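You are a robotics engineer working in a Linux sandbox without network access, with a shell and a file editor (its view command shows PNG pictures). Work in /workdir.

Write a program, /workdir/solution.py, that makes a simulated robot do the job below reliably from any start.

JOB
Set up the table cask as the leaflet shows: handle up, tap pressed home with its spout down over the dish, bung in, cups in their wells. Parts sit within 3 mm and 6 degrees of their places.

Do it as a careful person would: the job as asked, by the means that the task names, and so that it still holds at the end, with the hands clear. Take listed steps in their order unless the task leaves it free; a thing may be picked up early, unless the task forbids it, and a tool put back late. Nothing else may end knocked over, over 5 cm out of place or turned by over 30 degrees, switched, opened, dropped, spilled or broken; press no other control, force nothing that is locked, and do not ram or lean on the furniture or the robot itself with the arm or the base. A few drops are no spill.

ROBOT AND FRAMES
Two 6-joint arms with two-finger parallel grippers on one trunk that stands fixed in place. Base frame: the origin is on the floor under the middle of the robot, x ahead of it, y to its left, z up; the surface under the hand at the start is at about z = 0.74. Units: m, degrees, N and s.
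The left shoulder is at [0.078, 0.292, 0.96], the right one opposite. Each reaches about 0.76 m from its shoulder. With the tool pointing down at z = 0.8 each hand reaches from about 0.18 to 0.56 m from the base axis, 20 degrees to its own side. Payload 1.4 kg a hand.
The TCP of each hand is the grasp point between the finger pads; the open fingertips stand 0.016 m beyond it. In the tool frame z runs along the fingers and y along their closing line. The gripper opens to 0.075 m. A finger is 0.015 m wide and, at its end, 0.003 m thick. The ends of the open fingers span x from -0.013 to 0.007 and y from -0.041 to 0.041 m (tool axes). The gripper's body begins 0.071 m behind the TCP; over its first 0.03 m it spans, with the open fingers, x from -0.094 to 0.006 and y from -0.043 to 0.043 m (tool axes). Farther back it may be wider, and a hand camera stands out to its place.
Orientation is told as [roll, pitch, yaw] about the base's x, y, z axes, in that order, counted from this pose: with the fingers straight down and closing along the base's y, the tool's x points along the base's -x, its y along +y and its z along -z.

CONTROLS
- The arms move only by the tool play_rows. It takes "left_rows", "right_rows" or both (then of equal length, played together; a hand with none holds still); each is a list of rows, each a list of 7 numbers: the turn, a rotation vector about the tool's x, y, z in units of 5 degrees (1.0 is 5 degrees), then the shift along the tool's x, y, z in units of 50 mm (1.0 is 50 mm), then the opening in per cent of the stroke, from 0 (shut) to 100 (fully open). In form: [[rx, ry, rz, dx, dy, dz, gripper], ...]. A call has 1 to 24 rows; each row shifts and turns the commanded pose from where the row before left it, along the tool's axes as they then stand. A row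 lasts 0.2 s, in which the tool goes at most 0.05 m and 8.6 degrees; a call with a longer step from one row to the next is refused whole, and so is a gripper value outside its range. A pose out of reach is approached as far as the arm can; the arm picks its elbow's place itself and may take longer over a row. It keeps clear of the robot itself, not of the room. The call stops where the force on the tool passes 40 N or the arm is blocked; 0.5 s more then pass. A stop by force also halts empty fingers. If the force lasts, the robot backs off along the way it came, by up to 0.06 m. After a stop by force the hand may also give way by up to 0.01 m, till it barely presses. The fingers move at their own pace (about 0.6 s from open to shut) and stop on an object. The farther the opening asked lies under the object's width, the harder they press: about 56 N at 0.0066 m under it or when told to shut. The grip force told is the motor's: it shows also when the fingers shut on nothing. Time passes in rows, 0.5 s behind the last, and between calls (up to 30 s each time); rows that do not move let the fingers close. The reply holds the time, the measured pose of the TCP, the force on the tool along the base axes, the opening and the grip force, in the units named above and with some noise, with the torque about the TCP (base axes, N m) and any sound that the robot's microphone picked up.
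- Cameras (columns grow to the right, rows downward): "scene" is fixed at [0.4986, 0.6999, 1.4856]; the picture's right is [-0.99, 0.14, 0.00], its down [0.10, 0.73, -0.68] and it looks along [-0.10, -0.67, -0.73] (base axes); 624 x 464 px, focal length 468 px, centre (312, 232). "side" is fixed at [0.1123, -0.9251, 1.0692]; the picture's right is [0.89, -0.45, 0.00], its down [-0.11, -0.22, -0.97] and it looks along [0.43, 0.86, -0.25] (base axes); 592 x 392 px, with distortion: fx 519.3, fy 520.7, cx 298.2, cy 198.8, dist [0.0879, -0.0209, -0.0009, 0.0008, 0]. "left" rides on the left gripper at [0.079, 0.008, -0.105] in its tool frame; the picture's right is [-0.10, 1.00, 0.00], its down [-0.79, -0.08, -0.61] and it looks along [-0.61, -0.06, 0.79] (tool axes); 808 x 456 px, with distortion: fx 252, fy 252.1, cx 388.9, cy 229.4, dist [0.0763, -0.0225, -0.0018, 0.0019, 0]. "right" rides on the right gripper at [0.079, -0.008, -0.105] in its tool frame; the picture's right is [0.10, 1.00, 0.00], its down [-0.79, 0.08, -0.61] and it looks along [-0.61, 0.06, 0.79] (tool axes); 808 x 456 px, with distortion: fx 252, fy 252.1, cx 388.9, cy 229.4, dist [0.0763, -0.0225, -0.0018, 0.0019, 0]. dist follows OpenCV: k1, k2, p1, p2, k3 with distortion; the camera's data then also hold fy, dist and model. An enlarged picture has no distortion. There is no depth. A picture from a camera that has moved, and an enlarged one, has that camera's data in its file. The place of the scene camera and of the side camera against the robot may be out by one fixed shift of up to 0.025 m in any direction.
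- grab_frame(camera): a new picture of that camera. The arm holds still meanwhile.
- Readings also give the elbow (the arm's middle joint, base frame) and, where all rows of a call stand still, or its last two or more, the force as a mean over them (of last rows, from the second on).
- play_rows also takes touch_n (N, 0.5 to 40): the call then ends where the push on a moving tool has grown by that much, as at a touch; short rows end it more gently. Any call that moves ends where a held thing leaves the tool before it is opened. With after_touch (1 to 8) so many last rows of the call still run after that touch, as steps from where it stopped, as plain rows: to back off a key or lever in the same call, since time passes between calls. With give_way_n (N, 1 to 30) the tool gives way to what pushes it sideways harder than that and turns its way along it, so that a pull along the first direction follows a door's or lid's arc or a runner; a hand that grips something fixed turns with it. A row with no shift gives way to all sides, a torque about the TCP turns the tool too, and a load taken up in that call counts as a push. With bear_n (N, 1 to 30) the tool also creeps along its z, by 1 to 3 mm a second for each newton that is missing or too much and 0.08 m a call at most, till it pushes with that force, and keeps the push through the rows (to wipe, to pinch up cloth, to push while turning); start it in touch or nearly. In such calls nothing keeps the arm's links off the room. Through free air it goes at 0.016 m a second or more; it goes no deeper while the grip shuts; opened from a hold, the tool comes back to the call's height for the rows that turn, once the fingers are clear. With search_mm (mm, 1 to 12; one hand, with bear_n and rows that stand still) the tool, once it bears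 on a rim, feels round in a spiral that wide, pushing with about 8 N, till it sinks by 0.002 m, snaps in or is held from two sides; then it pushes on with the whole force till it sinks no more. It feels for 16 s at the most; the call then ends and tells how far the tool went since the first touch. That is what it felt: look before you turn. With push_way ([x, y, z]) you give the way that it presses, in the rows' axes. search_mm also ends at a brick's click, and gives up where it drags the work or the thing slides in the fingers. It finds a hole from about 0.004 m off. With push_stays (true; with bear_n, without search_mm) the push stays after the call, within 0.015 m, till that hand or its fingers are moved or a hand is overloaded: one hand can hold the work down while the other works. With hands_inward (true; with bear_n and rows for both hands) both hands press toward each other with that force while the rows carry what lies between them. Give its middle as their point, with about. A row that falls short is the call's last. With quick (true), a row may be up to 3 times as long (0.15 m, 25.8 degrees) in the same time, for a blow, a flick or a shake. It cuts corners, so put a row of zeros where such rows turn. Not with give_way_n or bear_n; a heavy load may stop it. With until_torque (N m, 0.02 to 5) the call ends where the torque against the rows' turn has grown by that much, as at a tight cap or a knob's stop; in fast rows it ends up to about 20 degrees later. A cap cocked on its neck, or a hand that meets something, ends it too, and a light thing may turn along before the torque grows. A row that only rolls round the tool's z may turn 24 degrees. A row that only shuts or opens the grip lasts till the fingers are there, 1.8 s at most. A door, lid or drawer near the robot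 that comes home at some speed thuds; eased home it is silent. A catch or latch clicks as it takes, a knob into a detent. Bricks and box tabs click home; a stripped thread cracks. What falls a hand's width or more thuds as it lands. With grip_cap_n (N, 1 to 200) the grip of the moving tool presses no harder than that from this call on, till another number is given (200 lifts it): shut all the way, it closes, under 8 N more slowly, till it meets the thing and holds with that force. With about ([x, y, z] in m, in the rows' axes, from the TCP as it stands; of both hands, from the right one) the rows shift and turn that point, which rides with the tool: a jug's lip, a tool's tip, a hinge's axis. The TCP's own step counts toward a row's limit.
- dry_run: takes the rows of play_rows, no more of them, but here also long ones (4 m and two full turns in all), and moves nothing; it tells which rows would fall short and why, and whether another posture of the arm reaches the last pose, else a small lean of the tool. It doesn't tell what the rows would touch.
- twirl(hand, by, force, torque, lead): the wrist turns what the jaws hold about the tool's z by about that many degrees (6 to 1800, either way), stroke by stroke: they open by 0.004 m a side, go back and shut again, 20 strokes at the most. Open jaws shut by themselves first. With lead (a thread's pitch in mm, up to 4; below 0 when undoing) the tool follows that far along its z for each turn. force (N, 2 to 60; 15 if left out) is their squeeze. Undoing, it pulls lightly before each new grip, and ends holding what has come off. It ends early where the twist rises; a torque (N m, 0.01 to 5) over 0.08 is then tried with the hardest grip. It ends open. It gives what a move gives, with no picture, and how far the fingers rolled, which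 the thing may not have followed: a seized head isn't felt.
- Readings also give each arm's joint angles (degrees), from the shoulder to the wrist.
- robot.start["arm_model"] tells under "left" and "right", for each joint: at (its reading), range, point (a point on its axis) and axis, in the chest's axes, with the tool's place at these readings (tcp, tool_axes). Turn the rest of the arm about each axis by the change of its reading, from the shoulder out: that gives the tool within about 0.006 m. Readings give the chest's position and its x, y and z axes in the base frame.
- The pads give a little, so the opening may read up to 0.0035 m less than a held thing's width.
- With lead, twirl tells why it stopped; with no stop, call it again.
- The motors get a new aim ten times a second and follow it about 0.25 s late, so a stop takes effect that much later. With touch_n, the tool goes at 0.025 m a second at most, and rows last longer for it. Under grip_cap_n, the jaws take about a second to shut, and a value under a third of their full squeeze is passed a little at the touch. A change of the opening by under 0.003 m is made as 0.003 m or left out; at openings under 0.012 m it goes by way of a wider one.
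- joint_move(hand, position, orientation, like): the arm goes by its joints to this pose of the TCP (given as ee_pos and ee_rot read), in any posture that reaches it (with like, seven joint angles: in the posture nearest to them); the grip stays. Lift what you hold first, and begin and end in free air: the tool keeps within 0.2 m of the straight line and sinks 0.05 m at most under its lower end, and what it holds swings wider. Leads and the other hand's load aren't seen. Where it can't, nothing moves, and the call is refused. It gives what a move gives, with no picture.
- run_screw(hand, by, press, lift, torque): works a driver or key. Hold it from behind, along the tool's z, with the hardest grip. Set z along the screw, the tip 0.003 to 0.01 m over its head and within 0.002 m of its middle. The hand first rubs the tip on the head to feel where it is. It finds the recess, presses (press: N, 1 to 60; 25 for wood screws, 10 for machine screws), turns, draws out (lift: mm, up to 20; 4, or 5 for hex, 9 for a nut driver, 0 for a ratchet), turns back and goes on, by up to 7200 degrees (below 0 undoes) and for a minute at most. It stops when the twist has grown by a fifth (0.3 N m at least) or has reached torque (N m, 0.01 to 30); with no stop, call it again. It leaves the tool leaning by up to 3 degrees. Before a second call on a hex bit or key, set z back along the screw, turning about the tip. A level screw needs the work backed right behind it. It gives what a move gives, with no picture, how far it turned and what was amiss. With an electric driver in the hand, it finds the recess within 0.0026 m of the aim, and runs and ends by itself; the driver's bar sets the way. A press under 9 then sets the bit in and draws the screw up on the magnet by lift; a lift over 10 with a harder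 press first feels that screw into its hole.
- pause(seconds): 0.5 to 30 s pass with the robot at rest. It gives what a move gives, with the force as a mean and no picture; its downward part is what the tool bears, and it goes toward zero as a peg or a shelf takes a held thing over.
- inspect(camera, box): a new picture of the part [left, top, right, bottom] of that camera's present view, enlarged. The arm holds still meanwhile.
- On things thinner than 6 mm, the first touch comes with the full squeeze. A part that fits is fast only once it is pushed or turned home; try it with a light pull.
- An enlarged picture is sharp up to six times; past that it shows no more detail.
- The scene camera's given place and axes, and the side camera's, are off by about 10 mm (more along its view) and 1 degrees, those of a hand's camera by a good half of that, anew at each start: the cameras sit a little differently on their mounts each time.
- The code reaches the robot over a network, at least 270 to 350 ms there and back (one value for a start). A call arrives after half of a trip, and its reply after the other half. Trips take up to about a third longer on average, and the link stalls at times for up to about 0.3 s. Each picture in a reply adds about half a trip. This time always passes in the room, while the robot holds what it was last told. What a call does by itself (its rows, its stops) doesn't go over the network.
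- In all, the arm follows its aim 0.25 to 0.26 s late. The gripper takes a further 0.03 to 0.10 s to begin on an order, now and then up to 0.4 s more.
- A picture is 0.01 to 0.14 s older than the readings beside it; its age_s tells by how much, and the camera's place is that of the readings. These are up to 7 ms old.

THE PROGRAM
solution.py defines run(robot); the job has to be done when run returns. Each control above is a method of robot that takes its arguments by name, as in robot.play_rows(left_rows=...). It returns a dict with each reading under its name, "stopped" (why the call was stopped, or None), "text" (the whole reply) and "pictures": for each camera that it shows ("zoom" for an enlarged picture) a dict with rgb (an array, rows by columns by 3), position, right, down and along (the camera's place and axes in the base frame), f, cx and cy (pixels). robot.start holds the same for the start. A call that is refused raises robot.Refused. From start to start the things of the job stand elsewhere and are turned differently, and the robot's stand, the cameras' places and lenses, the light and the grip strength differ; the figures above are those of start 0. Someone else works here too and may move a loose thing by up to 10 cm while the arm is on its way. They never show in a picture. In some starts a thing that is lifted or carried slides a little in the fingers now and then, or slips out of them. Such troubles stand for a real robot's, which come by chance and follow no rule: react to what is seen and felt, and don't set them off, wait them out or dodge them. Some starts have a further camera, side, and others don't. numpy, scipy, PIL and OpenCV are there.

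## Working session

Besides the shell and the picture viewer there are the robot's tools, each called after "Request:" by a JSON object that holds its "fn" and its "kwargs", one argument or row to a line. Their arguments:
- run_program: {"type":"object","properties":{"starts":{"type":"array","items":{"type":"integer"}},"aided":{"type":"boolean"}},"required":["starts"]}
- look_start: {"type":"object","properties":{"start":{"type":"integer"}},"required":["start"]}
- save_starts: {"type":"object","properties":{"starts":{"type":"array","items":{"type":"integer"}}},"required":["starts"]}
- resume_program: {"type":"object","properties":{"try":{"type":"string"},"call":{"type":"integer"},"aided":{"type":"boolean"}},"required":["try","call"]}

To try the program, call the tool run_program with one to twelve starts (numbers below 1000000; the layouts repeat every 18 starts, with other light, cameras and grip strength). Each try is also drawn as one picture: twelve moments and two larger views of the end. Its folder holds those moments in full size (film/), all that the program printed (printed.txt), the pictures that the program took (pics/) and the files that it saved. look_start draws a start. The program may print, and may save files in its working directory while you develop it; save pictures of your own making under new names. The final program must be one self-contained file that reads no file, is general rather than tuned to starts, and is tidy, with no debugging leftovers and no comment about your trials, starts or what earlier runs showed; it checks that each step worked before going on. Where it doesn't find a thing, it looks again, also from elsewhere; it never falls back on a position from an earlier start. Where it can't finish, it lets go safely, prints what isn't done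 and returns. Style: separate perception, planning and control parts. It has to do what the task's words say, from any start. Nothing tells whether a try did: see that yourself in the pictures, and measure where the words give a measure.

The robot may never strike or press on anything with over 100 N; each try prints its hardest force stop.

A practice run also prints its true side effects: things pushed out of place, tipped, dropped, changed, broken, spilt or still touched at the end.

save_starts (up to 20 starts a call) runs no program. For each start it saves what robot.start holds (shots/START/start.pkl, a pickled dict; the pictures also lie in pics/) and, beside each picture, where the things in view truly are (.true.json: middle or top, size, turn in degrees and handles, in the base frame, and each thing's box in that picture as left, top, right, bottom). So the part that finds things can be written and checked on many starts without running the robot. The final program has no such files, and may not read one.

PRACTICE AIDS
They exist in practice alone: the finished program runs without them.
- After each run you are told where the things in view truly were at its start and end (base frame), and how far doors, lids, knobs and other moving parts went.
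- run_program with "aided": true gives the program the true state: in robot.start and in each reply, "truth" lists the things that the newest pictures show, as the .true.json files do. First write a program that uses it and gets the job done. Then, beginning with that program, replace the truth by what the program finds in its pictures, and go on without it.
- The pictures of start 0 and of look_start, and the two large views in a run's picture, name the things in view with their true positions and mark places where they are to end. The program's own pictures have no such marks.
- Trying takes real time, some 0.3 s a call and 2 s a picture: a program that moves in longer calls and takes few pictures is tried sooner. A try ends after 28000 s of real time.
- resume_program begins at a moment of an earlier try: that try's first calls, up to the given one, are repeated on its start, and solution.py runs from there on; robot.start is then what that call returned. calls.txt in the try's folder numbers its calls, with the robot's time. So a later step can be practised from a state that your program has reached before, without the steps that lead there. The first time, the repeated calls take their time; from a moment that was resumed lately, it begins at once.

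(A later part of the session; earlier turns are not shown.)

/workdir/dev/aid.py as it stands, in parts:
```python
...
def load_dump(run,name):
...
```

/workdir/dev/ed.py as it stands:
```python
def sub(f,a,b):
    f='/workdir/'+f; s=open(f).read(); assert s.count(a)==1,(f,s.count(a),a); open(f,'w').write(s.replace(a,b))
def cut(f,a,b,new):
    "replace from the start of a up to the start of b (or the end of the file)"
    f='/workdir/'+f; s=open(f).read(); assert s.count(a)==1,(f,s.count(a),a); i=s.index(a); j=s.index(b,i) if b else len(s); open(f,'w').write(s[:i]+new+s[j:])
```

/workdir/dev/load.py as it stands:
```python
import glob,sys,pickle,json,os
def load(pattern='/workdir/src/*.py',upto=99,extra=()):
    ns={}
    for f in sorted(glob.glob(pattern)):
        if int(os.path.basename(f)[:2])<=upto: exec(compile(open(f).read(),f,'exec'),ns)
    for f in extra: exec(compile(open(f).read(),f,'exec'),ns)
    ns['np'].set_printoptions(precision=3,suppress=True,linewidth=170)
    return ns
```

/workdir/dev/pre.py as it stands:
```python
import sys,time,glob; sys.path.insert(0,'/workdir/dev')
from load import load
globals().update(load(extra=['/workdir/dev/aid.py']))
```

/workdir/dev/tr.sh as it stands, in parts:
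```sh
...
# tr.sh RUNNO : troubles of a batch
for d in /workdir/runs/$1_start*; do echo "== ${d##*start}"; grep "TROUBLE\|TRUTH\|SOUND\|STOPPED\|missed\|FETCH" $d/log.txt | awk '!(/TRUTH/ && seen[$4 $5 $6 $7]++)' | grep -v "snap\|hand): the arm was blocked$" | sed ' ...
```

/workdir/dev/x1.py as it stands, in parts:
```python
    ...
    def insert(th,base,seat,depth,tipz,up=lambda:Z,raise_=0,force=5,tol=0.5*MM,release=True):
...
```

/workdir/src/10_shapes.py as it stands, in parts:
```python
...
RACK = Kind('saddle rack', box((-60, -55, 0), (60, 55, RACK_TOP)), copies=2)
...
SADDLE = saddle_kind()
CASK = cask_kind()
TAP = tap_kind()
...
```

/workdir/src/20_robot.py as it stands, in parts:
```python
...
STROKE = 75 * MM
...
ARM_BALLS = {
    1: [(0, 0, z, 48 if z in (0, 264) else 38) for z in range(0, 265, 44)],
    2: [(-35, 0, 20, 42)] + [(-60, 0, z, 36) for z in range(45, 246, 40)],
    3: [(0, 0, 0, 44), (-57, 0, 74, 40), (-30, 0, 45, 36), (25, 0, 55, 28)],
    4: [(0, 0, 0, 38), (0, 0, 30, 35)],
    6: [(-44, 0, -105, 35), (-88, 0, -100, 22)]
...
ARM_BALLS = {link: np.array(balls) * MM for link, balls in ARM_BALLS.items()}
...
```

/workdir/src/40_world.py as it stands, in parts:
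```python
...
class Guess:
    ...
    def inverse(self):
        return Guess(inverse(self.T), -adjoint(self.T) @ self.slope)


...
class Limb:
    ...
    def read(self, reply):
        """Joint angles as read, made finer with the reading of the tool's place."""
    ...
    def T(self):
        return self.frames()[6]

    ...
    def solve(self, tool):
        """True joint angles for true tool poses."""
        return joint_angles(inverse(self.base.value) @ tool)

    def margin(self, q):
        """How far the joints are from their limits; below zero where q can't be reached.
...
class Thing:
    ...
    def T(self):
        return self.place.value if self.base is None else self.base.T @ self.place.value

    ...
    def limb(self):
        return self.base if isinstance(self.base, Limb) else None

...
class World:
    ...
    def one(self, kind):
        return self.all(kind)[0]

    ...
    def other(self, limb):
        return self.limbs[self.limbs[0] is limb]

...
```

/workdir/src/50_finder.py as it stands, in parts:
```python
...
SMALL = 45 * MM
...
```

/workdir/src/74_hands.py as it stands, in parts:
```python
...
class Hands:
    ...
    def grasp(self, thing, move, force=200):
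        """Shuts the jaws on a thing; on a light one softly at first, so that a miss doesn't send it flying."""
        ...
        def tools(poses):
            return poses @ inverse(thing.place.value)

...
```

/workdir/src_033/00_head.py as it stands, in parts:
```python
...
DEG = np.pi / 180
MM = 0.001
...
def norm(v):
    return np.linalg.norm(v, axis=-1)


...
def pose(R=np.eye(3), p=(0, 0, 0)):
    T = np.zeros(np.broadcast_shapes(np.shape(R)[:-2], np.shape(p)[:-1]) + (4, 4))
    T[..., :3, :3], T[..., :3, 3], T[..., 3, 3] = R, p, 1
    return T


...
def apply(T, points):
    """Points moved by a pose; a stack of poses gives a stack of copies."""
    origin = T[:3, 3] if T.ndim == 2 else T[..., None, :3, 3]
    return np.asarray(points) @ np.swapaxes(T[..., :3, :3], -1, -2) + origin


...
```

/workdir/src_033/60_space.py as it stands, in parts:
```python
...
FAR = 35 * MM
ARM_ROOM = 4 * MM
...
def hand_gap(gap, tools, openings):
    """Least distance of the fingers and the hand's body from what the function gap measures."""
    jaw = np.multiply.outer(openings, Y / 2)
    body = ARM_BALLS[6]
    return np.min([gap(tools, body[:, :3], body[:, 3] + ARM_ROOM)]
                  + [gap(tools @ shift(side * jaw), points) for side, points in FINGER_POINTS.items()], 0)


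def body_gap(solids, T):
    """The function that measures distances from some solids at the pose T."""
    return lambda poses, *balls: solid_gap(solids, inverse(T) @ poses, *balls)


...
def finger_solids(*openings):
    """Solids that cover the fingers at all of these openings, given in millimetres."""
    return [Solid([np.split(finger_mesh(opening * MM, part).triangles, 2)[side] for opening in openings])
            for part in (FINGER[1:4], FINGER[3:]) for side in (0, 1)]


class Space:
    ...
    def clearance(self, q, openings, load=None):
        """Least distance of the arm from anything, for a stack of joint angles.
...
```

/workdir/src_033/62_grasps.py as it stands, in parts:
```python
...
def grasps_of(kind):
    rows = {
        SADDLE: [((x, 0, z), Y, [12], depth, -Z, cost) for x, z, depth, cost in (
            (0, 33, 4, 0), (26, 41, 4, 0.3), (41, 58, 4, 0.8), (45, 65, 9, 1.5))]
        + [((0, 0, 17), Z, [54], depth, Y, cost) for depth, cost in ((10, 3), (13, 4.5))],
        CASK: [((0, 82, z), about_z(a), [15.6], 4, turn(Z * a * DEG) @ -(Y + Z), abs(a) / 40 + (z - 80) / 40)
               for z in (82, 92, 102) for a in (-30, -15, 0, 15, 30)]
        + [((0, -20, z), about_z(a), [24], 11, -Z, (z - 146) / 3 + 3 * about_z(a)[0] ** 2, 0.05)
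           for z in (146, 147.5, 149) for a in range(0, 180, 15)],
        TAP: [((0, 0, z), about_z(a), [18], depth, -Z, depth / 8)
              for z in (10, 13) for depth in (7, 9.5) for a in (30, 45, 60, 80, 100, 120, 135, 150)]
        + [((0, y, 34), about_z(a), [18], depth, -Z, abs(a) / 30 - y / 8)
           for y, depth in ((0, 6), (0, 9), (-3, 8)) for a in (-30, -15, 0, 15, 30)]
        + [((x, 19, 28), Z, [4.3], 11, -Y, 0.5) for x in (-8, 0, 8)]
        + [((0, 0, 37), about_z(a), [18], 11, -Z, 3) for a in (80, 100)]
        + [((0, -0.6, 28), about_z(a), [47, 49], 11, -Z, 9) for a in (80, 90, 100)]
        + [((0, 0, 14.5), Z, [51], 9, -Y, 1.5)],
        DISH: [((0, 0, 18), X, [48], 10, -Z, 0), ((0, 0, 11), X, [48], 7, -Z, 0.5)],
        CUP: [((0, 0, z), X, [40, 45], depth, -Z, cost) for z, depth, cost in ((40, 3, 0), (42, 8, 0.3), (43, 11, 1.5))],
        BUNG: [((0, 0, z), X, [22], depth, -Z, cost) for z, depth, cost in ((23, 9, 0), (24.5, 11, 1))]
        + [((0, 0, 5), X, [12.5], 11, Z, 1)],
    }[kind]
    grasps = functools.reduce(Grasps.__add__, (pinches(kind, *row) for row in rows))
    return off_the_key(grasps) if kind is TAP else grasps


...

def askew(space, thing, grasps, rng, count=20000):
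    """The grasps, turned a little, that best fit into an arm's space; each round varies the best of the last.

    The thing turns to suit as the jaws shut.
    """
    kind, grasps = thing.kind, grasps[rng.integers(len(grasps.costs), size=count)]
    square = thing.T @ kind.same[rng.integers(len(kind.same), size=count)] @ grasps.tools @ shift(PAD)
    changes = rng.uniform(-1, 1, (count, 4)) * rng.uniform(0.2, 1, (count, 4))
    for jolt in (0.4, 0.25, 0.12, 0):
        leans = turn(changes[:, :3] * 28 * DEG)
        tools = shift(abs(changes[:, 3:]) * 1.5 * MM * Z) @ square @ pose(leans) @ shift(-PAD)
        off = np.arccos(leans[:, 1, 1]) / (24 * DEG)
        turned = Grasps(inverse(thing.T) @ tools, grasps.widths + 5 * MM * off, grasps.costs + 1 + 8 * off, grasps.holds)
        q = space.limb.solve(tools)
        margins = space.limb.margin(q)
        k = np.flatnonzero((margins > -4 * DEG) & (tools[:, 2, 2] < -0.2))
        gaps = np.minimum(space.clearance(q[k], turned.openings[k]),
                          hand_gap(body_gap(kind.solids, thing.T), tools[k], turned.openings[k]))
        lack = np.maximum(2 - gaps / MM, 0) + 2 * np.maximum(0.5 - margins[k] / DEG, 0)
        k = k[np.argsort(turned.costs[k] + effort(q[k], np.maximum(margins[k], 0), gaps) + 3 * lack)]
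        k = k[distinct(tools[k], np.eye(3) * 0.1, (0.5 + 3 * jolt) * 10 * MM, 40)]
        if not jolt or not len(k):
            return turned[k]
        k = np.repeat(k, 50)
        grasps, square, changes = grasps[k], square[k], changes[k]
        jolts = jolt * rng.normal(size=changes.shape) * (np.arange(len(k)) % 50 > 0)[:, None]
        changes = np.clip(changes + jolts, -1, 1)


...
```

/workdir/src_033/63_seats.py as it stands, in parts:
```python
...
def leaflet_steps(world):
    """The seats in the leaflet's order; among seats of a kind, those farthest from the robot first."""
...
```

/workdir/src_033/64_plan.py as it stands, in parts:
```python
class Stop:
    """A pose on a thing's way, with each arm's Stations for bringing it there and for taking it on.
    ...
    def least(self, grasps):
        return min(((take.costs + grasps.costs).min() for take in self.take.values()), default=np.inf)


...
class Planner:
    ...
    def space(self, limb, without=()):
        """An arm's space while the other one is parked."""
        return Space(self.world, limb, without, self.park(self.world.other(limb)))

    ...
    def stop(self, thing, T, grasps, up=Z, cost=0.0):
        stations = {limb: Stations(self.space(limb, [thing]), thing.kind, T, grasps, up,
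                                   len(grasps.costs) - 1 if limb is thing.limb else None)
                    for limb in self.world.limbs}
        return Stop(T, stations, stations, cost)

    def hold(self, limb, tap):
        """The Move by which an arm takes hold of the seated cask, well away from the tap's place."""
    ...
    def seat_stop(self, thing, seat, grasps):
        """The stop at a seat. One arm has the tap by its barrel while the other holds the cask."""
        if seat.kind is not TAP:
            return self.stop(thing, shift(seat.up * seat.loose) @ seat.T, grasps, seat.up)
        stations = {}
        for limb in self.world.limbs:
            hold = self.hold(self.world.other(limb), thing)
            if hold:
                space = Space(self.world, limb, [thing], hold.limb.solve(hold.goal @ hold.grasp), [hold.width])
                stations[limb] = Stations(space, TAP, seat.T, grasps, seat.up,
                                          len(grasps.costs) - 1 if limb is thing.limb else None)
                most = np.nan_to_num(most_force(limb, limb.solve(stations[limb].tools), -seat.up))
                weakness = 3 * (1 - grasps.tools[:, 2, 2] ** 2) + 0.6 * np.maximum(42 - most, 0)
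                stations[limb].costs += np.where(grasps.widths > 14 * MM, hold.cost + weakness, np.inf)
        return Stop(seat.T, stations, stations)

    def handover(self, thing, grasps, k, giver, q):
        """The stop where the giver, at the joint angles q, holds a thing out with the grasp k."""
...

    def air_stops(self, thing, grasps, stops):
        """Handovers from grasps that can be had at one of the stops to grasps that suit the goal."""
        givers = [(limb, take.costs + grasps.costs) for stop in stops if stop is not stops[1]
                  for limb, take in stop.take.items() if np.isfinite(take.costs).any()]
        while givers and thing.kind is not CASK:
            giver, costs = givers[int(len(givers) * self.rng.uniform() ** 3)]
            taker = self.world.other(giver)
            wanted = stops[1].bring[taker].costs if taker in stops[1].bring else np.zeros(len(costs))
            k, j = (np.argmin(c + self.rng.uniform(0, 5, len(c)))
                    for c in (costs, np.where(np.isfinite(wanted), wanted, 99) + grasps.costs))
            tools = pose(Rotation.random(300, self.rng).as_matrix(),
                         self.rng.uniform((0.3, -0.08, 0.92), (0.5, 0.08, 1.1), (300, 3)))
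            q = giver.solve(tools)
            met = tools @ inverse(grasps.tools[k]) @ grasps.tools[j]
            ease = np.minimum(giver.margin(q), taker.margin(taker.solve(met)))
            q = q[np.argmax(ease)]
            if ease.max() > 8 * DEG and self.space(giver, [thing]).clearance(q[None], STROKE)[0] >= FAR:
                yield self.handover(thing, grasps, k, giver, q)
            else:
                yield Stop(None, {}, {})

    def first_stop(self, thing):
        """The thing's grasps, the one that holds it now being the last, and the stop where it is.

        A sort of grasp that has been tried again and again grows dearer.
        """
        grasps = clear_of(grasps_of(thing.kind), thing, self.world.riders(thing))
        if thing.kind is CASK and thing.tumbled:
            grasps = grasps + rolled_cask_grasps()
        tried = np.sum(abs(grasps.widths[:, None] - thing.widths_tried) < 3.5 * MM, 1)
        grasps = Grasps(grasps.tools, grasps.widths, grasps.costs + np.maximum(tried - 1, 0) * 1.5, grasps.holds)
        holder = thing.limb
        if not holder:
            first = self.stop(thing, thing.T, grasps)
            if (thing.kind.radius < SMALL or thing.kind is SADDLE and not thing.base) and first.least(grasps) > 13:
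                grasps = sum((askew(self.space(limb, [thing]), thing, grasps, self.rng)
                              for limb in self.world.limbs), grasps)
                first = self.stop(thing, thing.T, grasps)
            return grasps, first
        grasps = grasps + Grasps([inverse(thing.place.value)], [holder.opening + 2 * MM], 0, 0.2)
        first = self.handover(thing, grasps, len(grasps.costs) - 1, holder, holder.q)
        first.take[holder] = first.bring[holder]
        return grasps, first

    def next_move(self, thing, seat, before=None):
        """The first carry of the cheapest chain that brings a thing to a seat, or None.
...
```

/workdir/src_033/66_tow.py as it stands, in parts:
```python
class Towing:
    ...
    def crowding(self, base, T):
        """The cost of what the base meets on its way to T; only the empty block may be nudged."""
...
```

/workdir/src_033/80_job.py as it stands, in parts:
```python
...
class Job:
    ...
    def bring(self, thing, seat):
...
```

```bash
cd /workdir; python - <<'E'
import sys; sys.path.insert(0,'dev')
from ed import sub
sub('src/64_plan.py',"""            if (thing.kind.radius < SMALL or thing.kind is SADDLE and not thing.base) and first.least(grasps) > 13:
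""","""            nimble = thing.kind.radius < SMALL or thing.kind is SADDLE and thing.base is not self.world.one(RACK)
            if nimble and first.least(grasps) > 13:
""")
sub('src/62_grasps.py',"[47, 49], 11, -Z, 9)","[47, 49], 11, -Z, 18)")
E
cat dev/ed.py; cat dev/plantest.py; grep -n "plan" runs/034_start6[124]/log.txt | sed 's/np.float64//g; s/array//g; s/  */ /g' | grep " 4[6-9], " | cut -c1-170
```

```text
def sub(f,a,b):
    f='/workdir/'+f; s=open(f).read(); assert s.count(a)==1,(f,s.count(a),a); open(f,'w').write(s.replace(a,b))
def cut(f,a,b,new):
    "replace from the start of a up to the start of b (or the end of the file)"
    f='/workdir/'+f; s=open(f).read(); assert s.count(a)==1,(f,s.count(a),a); i=s.index(a); j=s.index(b,i) if b else len(s); open(f,'w').write(s[:i]+new+s[j:])
import sys,time; sys.path.insert(0,'/workdir/dev')
from load import *
globals().update(load(upto=69,extra=['/workdir/dev/aid.py']))
rng=np.random.default_rng(1)
def setq(l,q): l.torques=own_weight(link_frames(q)); l.aim=l.reading=q-l.error(l.torques)
full=sys.argv[1]=='full'
for n in map(int,sys.argv[2:]):
    st,tr=load_start(n); w=World(st); aid_world(w,tr,lambda th,G,t:(th.kind is TAP and [pickle.load(open(f'/workdir/shots/{n}/tap.pkl','rb'))] or [None])[0] if th.kind is TAP and n not in (12,16) else G[rng.integers(len(G))],n); P=Planner(w); TW=Towing(w,P); seats=leaflet_steps(w)
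    for l in w.limbs: setq(l,P.park(l))
    out=f'== {n}'
    for base,mk in ((w.one(PLINTH),lambda:TW.plinth_tasks(seats,seats)),(w.one(RACK),TW.rack_tasks)):
        t=time.time(); tasks=mk(); a=[TW.strain(base,base.T,k) for k in tasks]; r=TW.plan(base,base.T,tasks)
        f=lambda a:' '.join(f'{x:.0f}' for x in a)
        out+=f' | {base.kind.name[:6]} [{f(a)}]'
        if r:
            h,m=r; T=m.goal@inverse(h.T)@base.T; d=T[:2,3]-base.T[:2,3]; out+=f' tow {(d/MM).round()} {yaw_of(inverse(base.T)@T)/DEG:.0f} {m.limb.name[0]} c{m.cost:.0f} w{m.width/MM:.0f} crowd {TW.crowding(base,T):.0f}'; base.put(T,1,1)
            out+=f' -> [{f([TW.strain(base,base.T,k) for k in tasks])}]'
        out+=f' {time.time()-t:.0f}s'
    print(out,flush=True)
    if not full: continue
    out='    '; used=set()
    for th in P.shut_in(seats):
        t=time.time(); m=P.move_aside(th); out+=f' FETCH {th.kind.name} '+('NONE' if m is None else f'{m.limb.name[0]}{m.cost:.0f} w{m.width/MM:.0f} {m.goal[:2,3].round(2)}')+f'({time.time()-t:.0f}s)'
        if m: th.put(m.goal,1,1)
    for seat in seats:
        t=time.time(); thing=min([x for x in w.all(seat.kind) if x not in used],key=lambda x:x.T[0,3] if seat.kind is SADDLE else norm(x.middle-seat.T[:3,3])); used.add(thing)
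        m=P.next_move(thing,seat); out+=f' {thing.kind.name[:3]}:'+('NONE' if m is None else f"{m.limb.name[0]}{''.join('A' if s.giver else 'T' for s in m.via)}{m.cost:.0f}")+f'({time.time()-t:.0f}s)'
        thing.mount(seat.base,seat.place,1,1)
    print(out,flush=True)
runs/034_start61/log.txt:65: 223 475 plan ('left', '', (4.4), 48, ([ 0., -0., 28.]), ([ 0., -0., -1.])) 1s
runs/034_start61/log.txt:67: 240 505 plan ('left', '', (2.7), 48, ([ 1., -1., 29.]), ([ 0., 0., -1.])) 1s
runs/034_start61/log.txt:86: 362 782 plan ('left', '', (21.3), 49, ([ 9., 1., 34.]), ([-0.8, -0.1, -0.6])) 4s
runs/034_start61/log.txt:90: 382 843 plan ('left', '', (21.2), 49, ([ 9., 1., 34.]), ([-0.8, -0.1, -0.6])) 4s
runs/034_start62/log.txt:87: 250 565 plan ('left', '', (5.4), 48, ([ 2., -3., 27.]), ([-0.2, 0.3, -1. ])) 2s
runs/034_start62/log.txt:90: 267 597 plan ('left', '', (8.1), 47, ([ 2., -3., 26.]), ([-0.1, 0.2, -1. ])) 1s
runs/034_start62/log.txt:158: 605 1471 plan ('left', '', (32.2), 48, ([-10., 1., 31.]), ([ 0.9, -0.2, -0.3])) 2s
runs/034_start62/log.txt:160: 621 1499 plan ('left', '', (19.9), 49, ([-10., 2., 32.]), ([ 0.9, -0.2, -0.3])) 1s
runs/034_start64/log.txt:59: 195 442 plan ('left', '', (4.5), 48, ([-0., -0., 28.]), ([ 0., 0., -1.])) 1s
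runs/034_start64/log.txt:61: 210 470 plan ('left', '', (3.0), 47, ([-1., -1., 29.]), ([-0., -0., -1.])) 0s
runs/034_start64/log.txt:82: 301 712 plan ('left', '', (6.2), 48, ([ 0., 0., 28.]), ([-0., -0., -1.])) 1s
runs/034_start64/log.txt:85: 313 732 plan ('left', '', (3.8), 47, ([-0., -0., 27.]), ([-0., -0., -1.])) 1s
runs/034_start64/log.txt:109: 426 999 plan ('left', '', (26.8), 49, ([ 9., 1., 34.]), ([-0.8, -0.1, -0.6])) 14s
runs/034_start64/log.txt:112: 444 1054 plan ('left', 'T', (31.4), 48, ([15., 0., 34.]), ([-0.8, -0. , -0.6])) 16s
runs/034_start64/log.txt:117: 453 1075 plan ('left', '', (25.1), 49, ([ 9., 1., 34.]), ([-0.8, -0.1, -0.6])) 6s
runs/034_start64/log.txt:120: 470 1126 plan ('left', 'T', (33.1), 48, ([13., 1., 35.]), ([-0.8, -0.1, -0.6])) 12s
runs/034_start64/log.txt:122: 480 1162 plan ('left', '', (26.5), 49, ([ 9., 1., 34.]), ([-0.8, -0.1, -0.6])) 2s
runs/034_start64/log.txt:124: 492 1184 plan ('left', '', (11.9), 49, ([10., 2., 34.]), ([-0.8, -0.2, -0.6])) 2s
runs/034_start64/log.txt:128: 528 1267 plan ('left', 'T', (34.5), 48, ([14., -0., 34.]), ([-0.8, -0. , -0.6])) 17s
runs/034_start64/log.txt:130: 542 1315 plan ('left', '', (27.7), 49, ([ 9., 1., 34.]), ([-0.8, -0.1, -0.6])) 2s
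```

```bash
cd /workdir; grep -n "FILL tap" runs/034_start6[124]/log.txt | cut -c1-100; cat > /tmp/t2.py <<'E'
exec(open('/workdir/dev/pre.py').read())
np.set_printoptions(precision=3,suppress=True,linewidth=170)
for a in sys.argv[1:]:
    run,dump=a.split(':')
    w,d=load_dump(run,dump)
    pl=Planner(w); seats=leaflet_steps(w); tap=w.one(TAP); seat=[s for s in seats if s.kind is TAP][0]
    t=time.time(); m=pl.next_move(tap,seat)
    print(a,m and (m.limb.name,''.join('A' if x.giver else 'T' for x in m.via),round(m.cost,1),round(m.width/MM),(m.grasp[:3,3]/MM).round(),m.grasp[:3,2].round(1)),f'{time.time()-t:.0f}s',flush=True)
E

```

```text
runs/034_start61/log.txt:85: 362    782 FILL tap [0.474 0.138 0.844]
runs/034_start61/log.txt:89: 382    843 FILL tap [0.474 0.138 0.844]
runs/034_start61/log.txt:98: 400    851 FILL tap [0.474 0.138 0.844]
runs/034_start62/log.txt:112: 374    865 FILL tap [ 0.434 -0.045  0.843]
runs/034_start62/log.txt:138: 519   1214 FILL tap [ 0.434 -0.047  0.844]
runs/034_start62/log.txt:141: 519   1214 FILL tap [ 0.434 -0.047  0.844]
runs/034_start62/log.txt:144: 519   1214 FILL tap [ 0.434 -0.047  0.844]
runs/034_start64/log.txt:108: 426    999 FILL tap [0.503 0.164 0.844]
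runs/034_start64/log.txt:116: 453   1075 FILL tap [0.503 0.164 0.844]
runs/034_start64/log.txt:127: 528   1267 FILL tap [0.503 0.164 0.844]
runs/034_start64/log.txt:151: 661   1582 FILL tap [0.502 0.163 0.844]
```

```bash
cd /workdir; OMP_NUM_THREADS=1 python /tmp/t2.py 034_start61:w0362 034_start64:w0426 034_start64:w0528 & OMP_NUM_THREADS=1 python /tmp/t2.py 034_start62:w0374 034_start60:w0356 034_start60:w0440; wait
```

```text
034_start61:w0362 ('left', '', np.float64(30.3), 49, array([ 9.,  1., 34.]), array([-0.8, -0.1, -0.6])) 18s
034_start64:w0426 ('left', '', np.float64(35.8), 49, array([ 9.,  1., 34.]), array([-0.8, -0.1, -0.6])) 9s
034_start62:w0374 ('left', 'AA', np.float64(61.5), 4, array([13., 29., 28.]), array([-0.5, -0.9, -0. ])) 31s
034_start60:w0356 ('left', 'TA', np.float64(37.2), 4, array([19., 19., 28.]), array([-1., -0., -0.])) 8s
034_start64:w0528 ('left', 'AA', np.float64(34.4), 48, array([14., -0., 34.]), array([-0.8, -0. , -0.6])) 17s
034_start60:w0440 ('right', 'AA', np.float64(40.1), 19, array([ 0.,  1., 40.]), array([-0., -0., -1.])) 21s
```

```bash
cd /workdir; sed -i 's/\[47, 49\], 11, -Z, 18)/[47, 49], 11, -Z, 60)/' src/62_grasps.py; OMP_NUM_THREADS=1 python /tmp/t2.py 034_start61:w0362 034_start64:w0426  & OMP_NUM_THREADS=1 python /tmp/t2.py 034_start62:w0374 034_start64:w0528; wait; sed -n 83,106p runs/034_start61/log.txt | grep -v "mark 0" | sed 's/np.float64//g; s/array//g; s/  */ /g' | cut -c1-170;  sed -n 106,175p runs/034_start64/log.txt | grep -v "mark 0\|identify" | sed 's/np.float64//g; s/array//g; s/  */ /g' | cut -c1-150
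```

```text
034_start61:w0362 ('left', 'AA', np.float64(37.2), 4, array([17., 25., 28.]), array([-0.8, -0.6,  0. ])) 25s
034_start62:w0374 ('left', 'AA', np.float64(103.5), 4, array([14., 28., 28.]), array([-0.6, -0.8, -0. ])) 40s
034_start64:w0528 ('left', 'AA', np.float64(34.4), 48, array([14., -0., 34.]), array([-0.8, -0. , -0.6])) 17s
034_start64:w0426 ('left', '', np.float64(77.8), 49, array([ 9.,  1., 34.]), array([-0.8, -0.1, -0.6])) 34s
 349 775 pushed [ 0.4 0.1 -0.1 -0. -0.4 0. ] 
 362 782 => 0.0 mm 0.3 deg [ 0.4 -0. 0. -0. -0.3 0.1]
 362 782 FILL tap [0.474 0.138 0.844]
 362 782 plan ('left', '', (21.3), 49, ([ 9., 1., 34.]), ([-0.8, -0.1, -0.6])) 4s
 378 836 STOPPED play_rows row 2 (left hand): the held thing left the tool
 379 837 TROUBLE stopped in row 2 (left hand): the held thing left the tool; the commanded pose is now the measured one @ ['grasp', 'jaws', 'play']
 382 843 FILL tap [0.474 0.138 0.844]
 382 843 plan ('left', '', (21.2), 49, ([ 9., 1., 34.]), ([-0.8, -0.1, -0.6])) 4s
 385 851 TRUTH brass tap [0.326 0.241 0.749] off [ -4. -34. -3.]
 387 851 track tap main 0 ['scene', 'side', 'left'] [0. 0. 0. 0. 0. 0.]
 390 851 track tap main 0 ['scene', 'side', 'left'] [0. 0. 0. 0. 0. 0.]
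 390 851 missed? soft None want 49.0 opening 65.4 [ 2.2 -0.9 -50. 0.3 0.6 -0. ]
 390 851 TROUBLE the tap is not where it was @ ['pick', 'grasp', 'see']
 399 851 TRUTH brass tap [0.326 0.241 0.749] off [3. 5. 2.]
 400 851 identify scene tap [0.323 0.24 ] -> ('tap', ([0.323, 0.24 , 0.749]), 41, ([ 1. , 0.2, -0. ]))
 400 851 FILL tap [0.474 0.138 0.844]
 400 851 plan ('right', 'A', (27.0), 4, ([16., 27., 28.]), ([-0.7, -0.7, 0. ])) 26s
 420 924 picked 4.8 4.2 [3.1 0.1 1.5 0.1 0.4 0.1]
 420 924 plan ('right', 'A', (22.5), 6, ([12., 28., 28.]), ([-0.7, -0.7, 0. ])) 2s
 425 936 put down tap air [ 5.4 -7.2 -0.1 -0.3 -0.1 0.5]
 425 936 plan ('left', '', (16.9), 18, ([ 2., 6., 41.]), ([-0.2, -0.6, -0.8])) 2s
 447 997 picked None 16.8 [-0.2 -0.1 0.2 0.6 0.1 0.7]
 447 997 plan ('left', '', (6.8), 19, ([ 1., 6., 41.]), ([-0.2, -0.6, -0.8])) 2s
 468 1055 track cask main 0.97 ['scene', 'side', 'right'] [ 0.7 -1. 6.9 -1.1 -0.7 0.1]
 418 992 pushed [ 0.3 -0.1 1.3 -0.1 -0.1 -0.1] 
 426 999 => 1.3 mm 0.1 deg [ 0.2 -0.3 1.2 -0.1 0. -0.1]
 426 999 FILL tap [0.503 0.164 0.844]
 426 999 plan ('left', '', (26.8), 49, ([ 9., 1., 34.]), ([-0.8, -0.1, -0.6])) 14s
 444 1054 track tap main 0.91 ['scene', 'left'] [ 1.8 4.8 -2.3 -1.7 -0.9 5.2]
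 444 1054 picked 47.6 45.9 [ 4. 1.9 -4.9 6.4 1. 2.7]
 444 1054 plan ('left', 'T', (31.4), 48, ([15., 0., 34.]), ([-0.8, -0. , -0.6])) 16s
 445 1072 STOPPED play_rows row 13 (left hand): the held thing left the tool
 446 1073 TROUBLE stopped in row 13 (left hand): the held thing left the tool; the commanded pose is now the measured one @ ['go', 'follow', 'play']
 453 1075 FILL tap [0.503 0.164 0.844]
 453 1075 plan ('left', '', (25.1), 49, ([ 9., 1., 34.]), ([-0.8, -0.1, -0.6])) 6s
 470 1126 track tap main 0.92 ['scene', 'left'] [ 0.5 4.5 -1.1 1.9 0.3 4.2]
 470 1126 picked 47.6 46.2 [ 2. 0.8 -3.1 3.2 1.5 4.3]
 470 1126 plan ('left', 'T', (33.1), 48, ([13., 1., 35.]), ([-0.8, -0.1, -0.6])) 12s
 480 1162 put down tap table [-0.4 3.5 -1.6 -0.2 0.4 0.6]
 480 1162 plan ('left', '', (26.5), 49, ([ 9., 1., 34.]), ([-0.8, -0.1, -0.6])) 2s
 492 1184 picked 47.9 47.3 [ 1.4 -0.8 -0.6 -0.7 -0.7 -0.2]
 492 1184 plan ('left', '', (11.9), 49, ([10., 2., 34.]), ([-0.8, -0.2, -0.6])) 2s
 520 1252 track tap main 0.89 ['scene', 'left'] [-3.5 -0.8 -0.7 -1. -1.3 8.9]
 520 1252 TROUBLE the tap has slid in the fingers @ ['run', 'enter', 'check_grip']
 528 1267 FILL tap [0.503 0.164 0.844]
 528 1267 plan ('left', 'T', (34.5), 48, ([14., -0., 34.]), ([-0.8, -0. , -0.6])) 17s
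 542 1315 put down tap table [-0.5 -0.7 -2.5 0.4 0.6 1.2]
 542 1315 plan ('left', '', (27.7), 49, ([ 9., 1., 34.]), ([-0.8, -0.1, -0.6])) 2s
 556 1340 picked 48.3 47.6 [ 0.8 -1. -0.6 -0.6 0. 0.5]
 556 1340 plan ('left', '', (11.8), 50, ([10., 2., 34.]), ([-0.8, -0.2, -0.6])) 2s
 573 1374 track cask main 0.94 ['scene', 'side', 'right'] [ 3.4 -0.7 3.4 -1.1 -2.9 -0.1]
 582 1400 line_up J1 2 rocks 0.20 seen 0.92
 586 1413 line_up J1 2 rocks 0.49 seen 0.56
 587 1417 helper right most 60 [ 0.5 0.5 -0.7] pusher 31
 590 1422 track tap main 0.94 ['scene', 'left'] [-2.6 -0.1 -0.3 0.1 -4.5 9.8]
 590 1422 pushed [-0.5 -0. 2.1 0.4 -4.7 10. ] cask [ 4.4 -1.1 7.3 -1.1 -3.1 0. ] sad [-7.5, -1.4]
 593 1429 pushed [-0.6 -0. 1.7 -2.9 -1.2 6.1] cask [ 3.9 -0.6 6.8 -0.6 -2.4 0.1] sad [-7.5, -1.4]
 593 1429 TROUBLE out of reach @ ['run', 'push_home', 'angles_for']
 601 1444 FILL saddle [0.494 0.124 0.764]
 606 1450 track saddle main 0.95 ['scene', 'side', 'right'] [ 0.4 0.5 1. -6.9 0.1 0.3]
 619 1496 put down tap table [-0.8 -1.2 0.3 -0.3 0.4 0.5]
 619 1496 plan ('left', '', (4.8), 16, ([ 1., 84., 86.]), ([-0.5, -0.8, -0.3])) 1s
 632 1520 picked None 15.6 [ 1.2 -0.2 -0.9 -0.3 0. 0.1]
 632 1520 plan ('left', '', (1.9), 18, ([ 2., 85., 88.]), ([-0.5, -0.8, -0.3])) 1s
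 644 1559 line_up J2 6 rocks 0.22 seen 1.28
 647 1566 line_up J2 1 rocks 0.43 seen 0.22
 652 1576 pushed [0.2 0.1 0.1 0.1 0.1 0.2] 
 661 1582 => 0.8 mm 0.5 deg [ 0.2 -0.3 0.6 0.1 -0.3 179.5]
 661 1582 FILL tap [0.502 0.163 0.844]
 661 1582 plan ('left', 'AA', (37.2), 4, ([17., 26., 28.]), ([-0.8, -0.6, -0. ])) 17s
 679 1643 picked 4.8 4.1 [-0.4 -0.1 0.9 0. -0.6 0.1]
 679 1643 plan ('left', 'AA', (34.9), 6, ([16., 25., 28.]), ([-0.8, -0.6, 0. ])) 2s
 683 1657 put down tap air [ 2.4 -2.5 1.2 -0.2 -0.2 0.5]
 683 1657 plan ('right', 'A', (26.8), 18, ([3., 3., 5.]), ([-0.3, -0.3, 0.9])) 3s
 703 1701 picked None 16.7 [ 0.1 0.1 -1.4 0.3 -0.9 0.6]
 703 1701 plan ('right', 'A', (20.3), 19, ([4., 4., 3.]), ([-0.3, -0.3, 0.9])) 2s
 707 1713 put down tap air [ 0.7 -0.4 -2.2 0.4 -0.1 0.5]
 707 1713 plan ('left', '', (12.2), 18, ([ 2., 6., 41.]), ([-0.2, -0.6, -0.8])) 2s
 727 1764 picked None 16.7 [-1.1 -0.5 -0.9 -0.2 -0.2 0.9]
 727 1764 plan ('left', '', (7.9), 19, ([ 1., 6., 42.]), ([-0.2, -0.6, -0.8])) 2s
 762 1870 line_up J1 10 rocks 1.68 seen 1.46
 765 1878 line_up J1 1 rocks 0.17 seen 0.96
 773 1910 line_up J1 6 rocks 0.44 seen 1.78
 778 1928 line_up J1 3 rocks 0.07 seen 0.35
 779 1931 helper right most 58 [ 0.5 0.5 -0.7] pusher 64
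 782 1937 pushed [ 0.1 0.3 1.3 0.6 -0.2 -0.2] cask [ 1.9 -1.3 8.1 -1.2 -1.5 0.6] sad [-6.6, -0.1]
 785 1944 pushed [ 0.2 0.2 1.3 -0.2 -0.1 -0. ] cask [ 1.9 -1.3 7.6 -1.2 -1.5 0.5] sad [-6.5, -0.1]
 788 1950 pushed [ 0.2 0.1 1.3 -0.1 0. 0.2] cask [ 1.7 -1.2 6.9 -1.1 -1.4 0.5] sad [-6.3, -0.1]
 791 1958 pushed [ 0.1 -0.5 1.3 -0.2 -0. -0. ] cask [ 1.7 -1.1 5.8 -0.9 -1.4 0.5] sad [-4.7, -0.1]
 794 1965 pushed [ 0.2 -0.3 1.2 -0.1 0.1 0.5] cask [ 1.9 -0.9 4.2 -0.6 -1.5 0.4] sad [-3.1, -0.1]
 797 1972 pushed [ 0.2 -0. 1.2 -0.2 0.2 0.3] cask [ 2.3 -0.2 3. -0.2 -1.8 0.3] sad [-1.8, -0.1]
 800 1979 pushed [ 0.1 -0.1 1.3 -0.5 0.4 0.3] cask [ 3. 0.1 2. 0.1 -2. 0.2] sad [-0.4, -0.1]
 801 1986 SOUND heard: snap
```

```bash
cd /workdir; sed -i 's/\[47, 49\], 11, -Z, 60)/[47, 49], 11, -Z, 14)/' src/62_grasps.py; python - <<'E'
import sys; sys.path.insert(0,'dev')
from ed import sub
sub('src/64_plan.py',"""                stations[limb].costs += np.where(grasps.widths > 14 * MM, hold.cost + weakness, np.inf)
""","""                stations[limb].costs += np.where(abs(grasps.widths - 21 * MM) < 7 * MM, hold.cost + weakness, np.inf)
""")
E
OMP_NUM_THREADS=1 python /tmp/t2.py 034_start61:w0362 034_start64:w0426 034_start60:w0440 & OMP_NUM_THREADS=1 python /tmp/t2.py 034_start62:w0374 034_start64:w0528; wait;  sed -n 112,175p runs/034_start62/log.txt | grep -v "mark 0\|identify" | sed 's/np.float64//g; s/array//g; s/  */ /g' | cut -c1-150
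```

```text
034_start61:w0362 ('right', 'A', np.float64(29.7), 18, array([6., 1., 3.]), array([-0.7, -0.1,  0.7])) 19s
034_start62:w0374 None 39s
034_start64:w0528 ('left', 'AA', np.float64(32.8), 48, array([14., -0., 34.]), array([-0.8, -0. , -0.6])) 12s
034_start64:w0426 None 34s
034_start60:w0440 ('left', 'A', np.float64(38.9), 48, array([-10.,   1.,  31.]), array([ 0.9, -0.2, -0.3])) 15s
 374 865 FILL tap [ 0.434 -0.045 0.843]
 374 865 plan ('left', 'TA', (42.3), 18, ([ 9., 2., 11.]), ([-1. , -0.2, -0. ])) 18s
 384 909 TRUTH brass tap [0.419 0.462 0.749] off [-3. -5. 1.]
 394 927 picked 17.6 16.6 [-0.7 0.1 0.2 0.9 -1.2 -0.1]
 394 927 plan ('left', 'TA', (36.2), 19, ([ 9., 2., 10.]), ([-1. , -0.2, -0. ])) 2s
 405 952 put down tap table [-0.8 0.8 -0.3 -0.2 0.5 -0.3]
 405 952 plan ('left', 'TA', (36.9), 4, ([19., 21., 28.]), ([-1. , -0.2, -0. ])) 16s
 421 992 picked 4.7 4.0 [-1.7 0.2 0.1 0. -0.6 -0.3]
 421 992 plan ('left', 'TA', (34.0), 6, ([19., 22., 28.]), ([-1. , -0.1, -0. ])) 2s
 433 1012 put down tap table [-0.2 0.3 -0.3 0. 0.7 -0.4]
 433 1012 plan ('right', 'A', (29.2), 18, ([7., 1., 4.]), ([-0.8, -0.1, 0.6])) 4s
 454 1075 picked 17.3 16.6 [-3.2 0.1 0. 0.2 -0.5 -0.7]
 454 1075 plan ('right', 'A', (20.9), 19, ([9., 2., 6.]), ([-0.8, -0.1, 0.6])) 2s
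 458 1086 put down tap air [-1.7 10.8 1.4 0.3 -0.1 -1.1]
 458 1086 plan ('left', '', (12.8), 18, ([-0., -2., 42.]), ([ 0. , -0.3, -1. ])) 1s
 479 1143 track tap main 0.84 ['scene', 'left'] [ 0.8 -5.6 0.3 -0.2 0.1 3.3]
 479 1143 picked None 16.6 [-2.3 0. 0.5 -0.5 -0.1 2.1]
 479 1143 plan ('left', '', (9.1), 19, ([-0., 0., 41.]), ([-0. , -0.3, -1. ])) 1s
 499 1204 STOPPED play_rows row 12 (left hand): the held thing left the tool
 499 1204 SOUND heard: thud
 500 1206 TROUBLE stopped in row 12 (left hand): the held thing left the tool; the commanded pose is now the measured one @ ['go', 'follow', 'play']
 519 1214 FILL tap [ 0.434 -0.047 0.844]
 519 1214 plan None 54s
 519 1214 TROUBLE no way to bring the tap @ ['attempt', 'fill', 'bring']
 519 1214 FILL tap [ 0.434 -0.047 0.844]
 519 1214 plan None 43s
 519 1214 TROUBLE no way to bring the tap @ ['attempt', 'fill', 'bring']
 519 1214 FILL tap [ 0.434 -0.047 0.844]
 519 1214 plan ('left', 'ATT', (64.5), 18, ([ 0., -6., 32.]), ([-0., 1., -0.])) 33s
 541 1317 picked 17.6 16.9 [-1.5 -0.5 0.4 -2.7 0.9 -0.5]
 541 1317 plan ('left', 'ATT', (59.1), 19, ([ 0., -6., 33.]), ([-0., 1., -0.])) 3s
 545 1329 put down tap air [ 2.7 -0.5 0.4 -0. -0.9 -0.5]
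 545 1329 plan ('right', 'TT', (51.1), 4, ([-14., 28., 28.]), ([ 0.6, -0.8, -0. ])) 3s
 566 1382 track tap main 0.85 ['scene', 'side', 'right'] [ 4.3 0.2 -0.3 -0.9 -0.9 0.7]
 566 1382 picked None 4.0 [ 1.2 -0.1 0.7 0.3 -1.5 0.1]
 566 1382 plan ('right', 'TT', (48.7), 6, ([-13., 28., 28.]), ([ 0.6, -0.8, -0. ])) 3s
 576 1406 put down tap table [-1.1 -2.4 -1.4 -0.2 -0.3 -0.8]
 576 1406 plan ('left', 'T', (42.7), 4, ([-18., 22., 28.]), ([ 1. , -0.3, -0. ])) 2s
 594 1452 picked 4.7 4.0 [1.5 0. 2.3 0.5 0.8 0.5]
 594 1452 plan ('left', 'T', (38.4), 6, ([-17., 20., 28.]), ([ 0.9, -0.3, 0. ])) 1s
 605 1471 put down tap table [-0.3 0.2 -0.6 -0.1 -0.1 -0.9]
 605 1471 plan ('left', '', (32.2), 48, ([-10., 1., 31.]), ([ 0.9, -0.2, -0.3])) 2s
 621 1499 picked 47.9 47.2 [ 0.2 -1.1 -0.3 -2.3 -0.1 -2.8]
 621 1499 plan ('left', '', (19.9), 49, ([-10., 2., 32.]), ([ 0.9, -0.2, -0.3])) 1s
 651 1583 line_up J5 3 rocks 0.12 seen 0.57
 652 1588 helper right most 24 [-0. 0.8 -0.6] pusher 28
 656 1593 track tap main 0.9 ['scene', 'left', 'right'] [ 2.7 -1.1 -0.9 -1.5 2.1 -9.6]
 656 1593 pushed [ 0.3 -0.1 1.7 -1.7 2.8 -9.8] cask [-0.4 0. -2.1 0.3 0. 0.3] sad [0.2, 0.3]
 660 1601 pushed [ 0. 0.1 1.2 -1. 0.6 -1.7] cask [-0.2 0.6 -5.4 0.7 -0. 0.2] sad [0.2, 0.2]
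 665 1610 pushed [-0.2 -0. 1.4 -1.3 0.3 -1.2] cask [-0.2 1.5 -7.9 1.4 -0. 0.1] sad [0.2, 0.2]
 670 1618 pushed [ 0.3 0.2 1.4 -1.2 -0.4 -0.7] cask [-0.5 1.9 -9.3 1.9 0. 0. ] sad [0.2, 0.2]
 671 1627 SOUND heard: snap
 675 1627 pushed [ 0.3 0. 0.1 -0.7 -0.6 -0.9] cask [-0.5 2.1 -9.7 2.1 -0.1 0. ] sad [0.2, 0.2]
 675 1627 tap True at 19 N drift 9
 692 1643 => 0.1 mm 1.8 deg [ 0.1 0. 0.1 0.3 -0.1 -1.7]
 692 1643 FILL saddle [ 0.557 -0.044 0.764]
 697 1662 track saddle main 0.93 ['left', 'right'] [ 0.5 -0.4 0.3 8.2 0.1 0.2]
 697 1662 plan ('right', '', (3.4), 16, ([-0., 81., 87.]), ([ 0. , -0.5, -0.9])) 1s
 716 1717 picked None 15.5 [ 2. -0.5 -0.3 0.5 0. -0.4]
```

```bash
cd /workdir; cat > /tmp/t3.py <<'E'
exec(open('/workdir/dev/pre.py').read())
np.set_printoptions(precision=3,suppress=True,linewidth=170)
for a in sys.argv[1:]:
    run,dump=a.split(':')
    w,d=load_dump(run,dump)
    pl=Planner(w); seats=leaflet_steps(w); tap=w.one(TAP); seat=[s for s in seats if s.kind is TAP][0]
    print(a,'tap',tap.middle,'x',tap.T[:3,0],'y',tap.T[:3,1],'z',tap.T[:3,2],tap.base, 'seat',seat.T[:3,3],seat.T[:3,2])
    grasps,first=pl.first_stop(tap); last=pl.seat_stop(tap,seat,grasps)
    def show(name,st):
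        for limb,s in st.items():
            c=s.costs+grasps.costs; k=np.argsort(c); k=k[np.isfinite(c[k])]
            print(' ',name,limb.name,len(k),[(round(c[j],1),round(grasps.widths[j]/MM),tuple((grasps.tools[j][:3,3]/MM).round().astype(int).tolist())) for j in k[:5]])
    show('first',first.take); show('last',last.bring)
    print('  stands',[ (s[2,:3].round(2)) for s in TAP.stands])
E
OMP_NUM_THREADS=1 python /tmp/t3.py 034_start64:w0426 034_start62:w0374 034_start62:w0519 | sed 's/np.float64//g'
```

```text
034_start64:w0426 tap [0.495 0.474 0.748] x [-0.119 -0.168  0.978] y [0.575 0.792 0.206] z [-0.809  0.587  0.002] None seat [0.503 0.164 0.844] [0.215 0.977 0.003]
  first left 37 [((3.8), 4, (19, 19, 28)), ((3.8), 4, (18, 16, 28)), ((3.9), 4, (19, 17, 28)), ((4.5), 4, (18, 14, 28)), ((4.6), 4, (10, 16, 28))]
  first right 0 []
  last left 28 [((9.1), 18, (2, 6, 41)), ((9.4), 18, (2, 7, 40)), ((9.7), 18, (0, 8, 39)), ((10.1), 18, (0, 4, 38)), ((10.6), 18, (3, 5, 41))]
  last right 0 []
  stands [array([0.98, 0.2 , 0.  ]), array([-0.98,  0.2 ,  0.  ])]
034_start62:w0374 tap [0.422 0.468 0.747] x [0.2   0.009 0.98 ] y [-0.958 -0.207  0.197] z [ 0.204 -0.978 -0.033] None seat [ 0.434 -0.045  0.843] [-1.    -0.021  0.002]
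  first left 39 [((2.2), 4, (16, 27, 28)), ((2.3), 4, (17, 26, 28)), ((2.3), 4, (14, 28, 28)), ((2.4), 4, (13, 29, 28)), ((2.5), 4, (18, 24, 28))]
  first right 0 []
  last left 22 [((9.3), 18, (0, -2, 42)), ((9.9), 18, (0, 0, 40)), ((10.2), 18, (0, 2, 43)), ((10.8), 18, (0, 2, 43)), ((11.1), 18, (0, -1, 42))]
  last right 22 [((12.8), 18, (0, -2, 42)), ((13.3), 18, (0, 0, 40)), ((13.6), 18, (0, 2, 43)), ((14.5), 18, (0, 2, 43)), ((14.5), 18, (0, 2, 43))]
  stands [array([0.98, 0.2 , 0.  ]), array([-0.98,  0.2 ,  0.  ])]
034_start62:w0519 tap [0.432 0.36  0.757] x [-0.17  -0.985 -0.006] y [ 0.441 -0.071 -0.895] z [ 0.881 -0.155  0.447] None seat [ 0.434 -0.047  0.844] [-1.    -0.022  0.006]
  first left 59 [((2.4), 18, (0, -9, 36)), ((2.4), 18, (0, -9, 34)), ((2.4), 18, (0, -6, 34)), ((2.5), 18, (0, -6, 33)), ((2.5), 18, (0, -9, 33))]
  first right 0 []
  last left 24 [((9.5), 18, (0, -2, 42)), ((10.0), 18, (0, 0, 40)), ((10.3), 18, (0, 2, 43)), ((11.0), 18, (0, 2, 43)), ((11.3), 18, (0, -1, 42))]
  last right 22 [((12.8), 18, (0, -2, 42)), ((13.3), 18, (0, 0, 40)), ((13.6), 18, (0, 2, 43)), ((14.5), 18, (0, 2, 43)), ((14.5), 18, (0, 2, 43))]
  stands [array([0.98, 0.2 , 0.  ]), array([-0.98,  0.2 ,  0.  ])]
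```

```bash
cd /workdir; cp -r src src_034; python - <<'E'
import sys; sys.path.insert(0,'dev')
from ed import sub,cut
cut('src/64_plan.py',"    def air_stops(self","    def first_stop(self",'''    def meeting(self, thing, grasps, giver, k, j):
        """A handover at which the giver's grasp k and the taker's grasp j are both easy for the arms."""
        taker = self.world.other(giver)
        tools = pose(Rotation.random(400, self.rng).as_matrix(),
                     self.rng.uniform((0.3, -0.08, 0.92), (0.5, 0.08, 1.1), (400, 3)))
        q = giver.solve(tools)
        met = tools @ inverse(grasps.tools[k]) @ grasps.tools[j]
        ease = np.minimum(giver.margin(q), taker.margin(taker.solve(met)))
        q = q[np.argmax(ease)]
        if ease.max() > 8 * DEG and self.space(giver, [thing]).clearance(q[None], STROKE)[0] >= FAR:
            return self.handover(thing, grasps, k, giver, q)
        return Stop(None, {}, {})

    def air_stops(self, thing, grasps, stops):
        """Handovers, one or two in a row, from grasps that can be had at a stop to grasps that suit the goal."""
        def draw(*costs):
            return np.argmin(np.minimum(costs, 99).sum(0) + grasps.costs + self.rng.uniform(0, 5, len(grasps.costs)))

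        givers = [(limb, take.costs) for stop in stops if stop is not stops[1]
                  for limb, take in stop.take.items() if np.isfinite(take.costs).any()]
        wanted = {limb: bring.costs for limb, bring in stops[1].bring.items() if np.isfinite(bring.costs).any()}
        while givers and thing.kind is not CASK:
            giver, costs = givers[int(len(givers) * self.rng.uniform() ** 3)]
            taker, k = self.world.other(giver), draw(costs)
            if giver not in wanted or taker in wanted and self.rng.uniform() < 0.7:
                yield self.meeting(thing, grasps, giver, k, draw(crowding(grasps, k), wanted[taker]))
            else:
                last = draw(wanted[giver])
                between = draw(crowding(grasps, k), crowding(grasps, last))
                yield self.meeting(thing, grasps, giver, k, between)
                yield self.meeting(thing, grasps, taker, between, last)

''')
sub('src/62_grasps.py','''def askew(space''','''def crowding(grasps, k):
    """For each grasp, the cost of taking it while the other hand has the grasp k."""
    fingers = body_gap(finger_solids(round(grasps.widths[k] / MM), round(grasps.openings[k] / MM)), grasps.tools[k])
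    body = ARM_BALLS[6]
    centres = apply(grasps.tools, body[:, :3])
    apart = norm(centres[:, :, None] - centres[k]) - body[:, 3:] - body[:, 3] - 2 * ARM_ROOM
    gaps = np.minimum(hand_gap(fingers, grasps.tools, grasps.openings), apart.min((1, 2)))
    return np.where(gaps > 1.2 * MM, 8 * MM / np.maximum(gaps, 1.2 * MM), np.inf)


def askew(space''')
sub('src/64_plan.py',"""                stations[limb].costs += np.where(abs(grasps.widths - 21 * MM) < 7 * MM, hold.cost + weakness, np.inf)
""","""                weakness += 12 * (grasps.widths > 30 * MM)
                stations[limb].costs += np.where(grasps.widths > 14 * MM, hold.cost + weakness, np.inf)
""")
E
grep -n "crowding" src/*.py | head; cat dev/load.py; for d in runs/033_start* runs/034_start* ; do n=$(grep -m1 "FILL tap" $d/log.txt | awk '{print $1}'); echo -n "$(basename $d):w$(printf %04d $n) "; done > /tmp/taps.txt; cat /tmp/taps.txt
```

```text
src/62_grasps.py:133:def crowding(grasps, k):
src/64_plan.py:198:                yield self.meeting(thing, grasps, giver, k, draw(crowding(grasps, k), wanted[taker]))
src/64_plan.py:201:                between = draw(crowding(grasps, k), crowding(grasps, last))
src/66_tow.py:41:    def crowding(self, base, T):
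src/66_tow.py:82:                cost += self.crowding(base, T)
import glob,sys,pickle,json,os
def load(pattern='/workdir/src/*.py',upto=99,extra=()):
    ns={}
    for f in sorted(glob.glob(pattern)):
        if int(os.path.basename(f)[:2])<=upto: exec(compile(open(f).read(),f,'exec'),ns)
    for f in extra: exec(compile(open(f).read(),f,'exec'),ns)
    ns['np'].set_printoptions(precision=3,suppress=True,linewidth=170)
    return ns
033_start30:w0301 033_start31:w0303 033_start40:w0290 033_start42:w0354 033_start43:w0351 033_start44:w0329 033_start45:w0327 033_start48:w0329 033_start49:w0309 033_start52:w0306 033_start56:w0341 033_start57:w0349 034_start58:w0300 034_start59:w0398 034_start60:w0356 034_start61:w0362 034_start62:w0374 034_start63:w0297 034_start64:w0426 034_start65:w0394 034_start66:w0311 034_start67:w0307 034_start68:w0328 034_start69:w0324 
```

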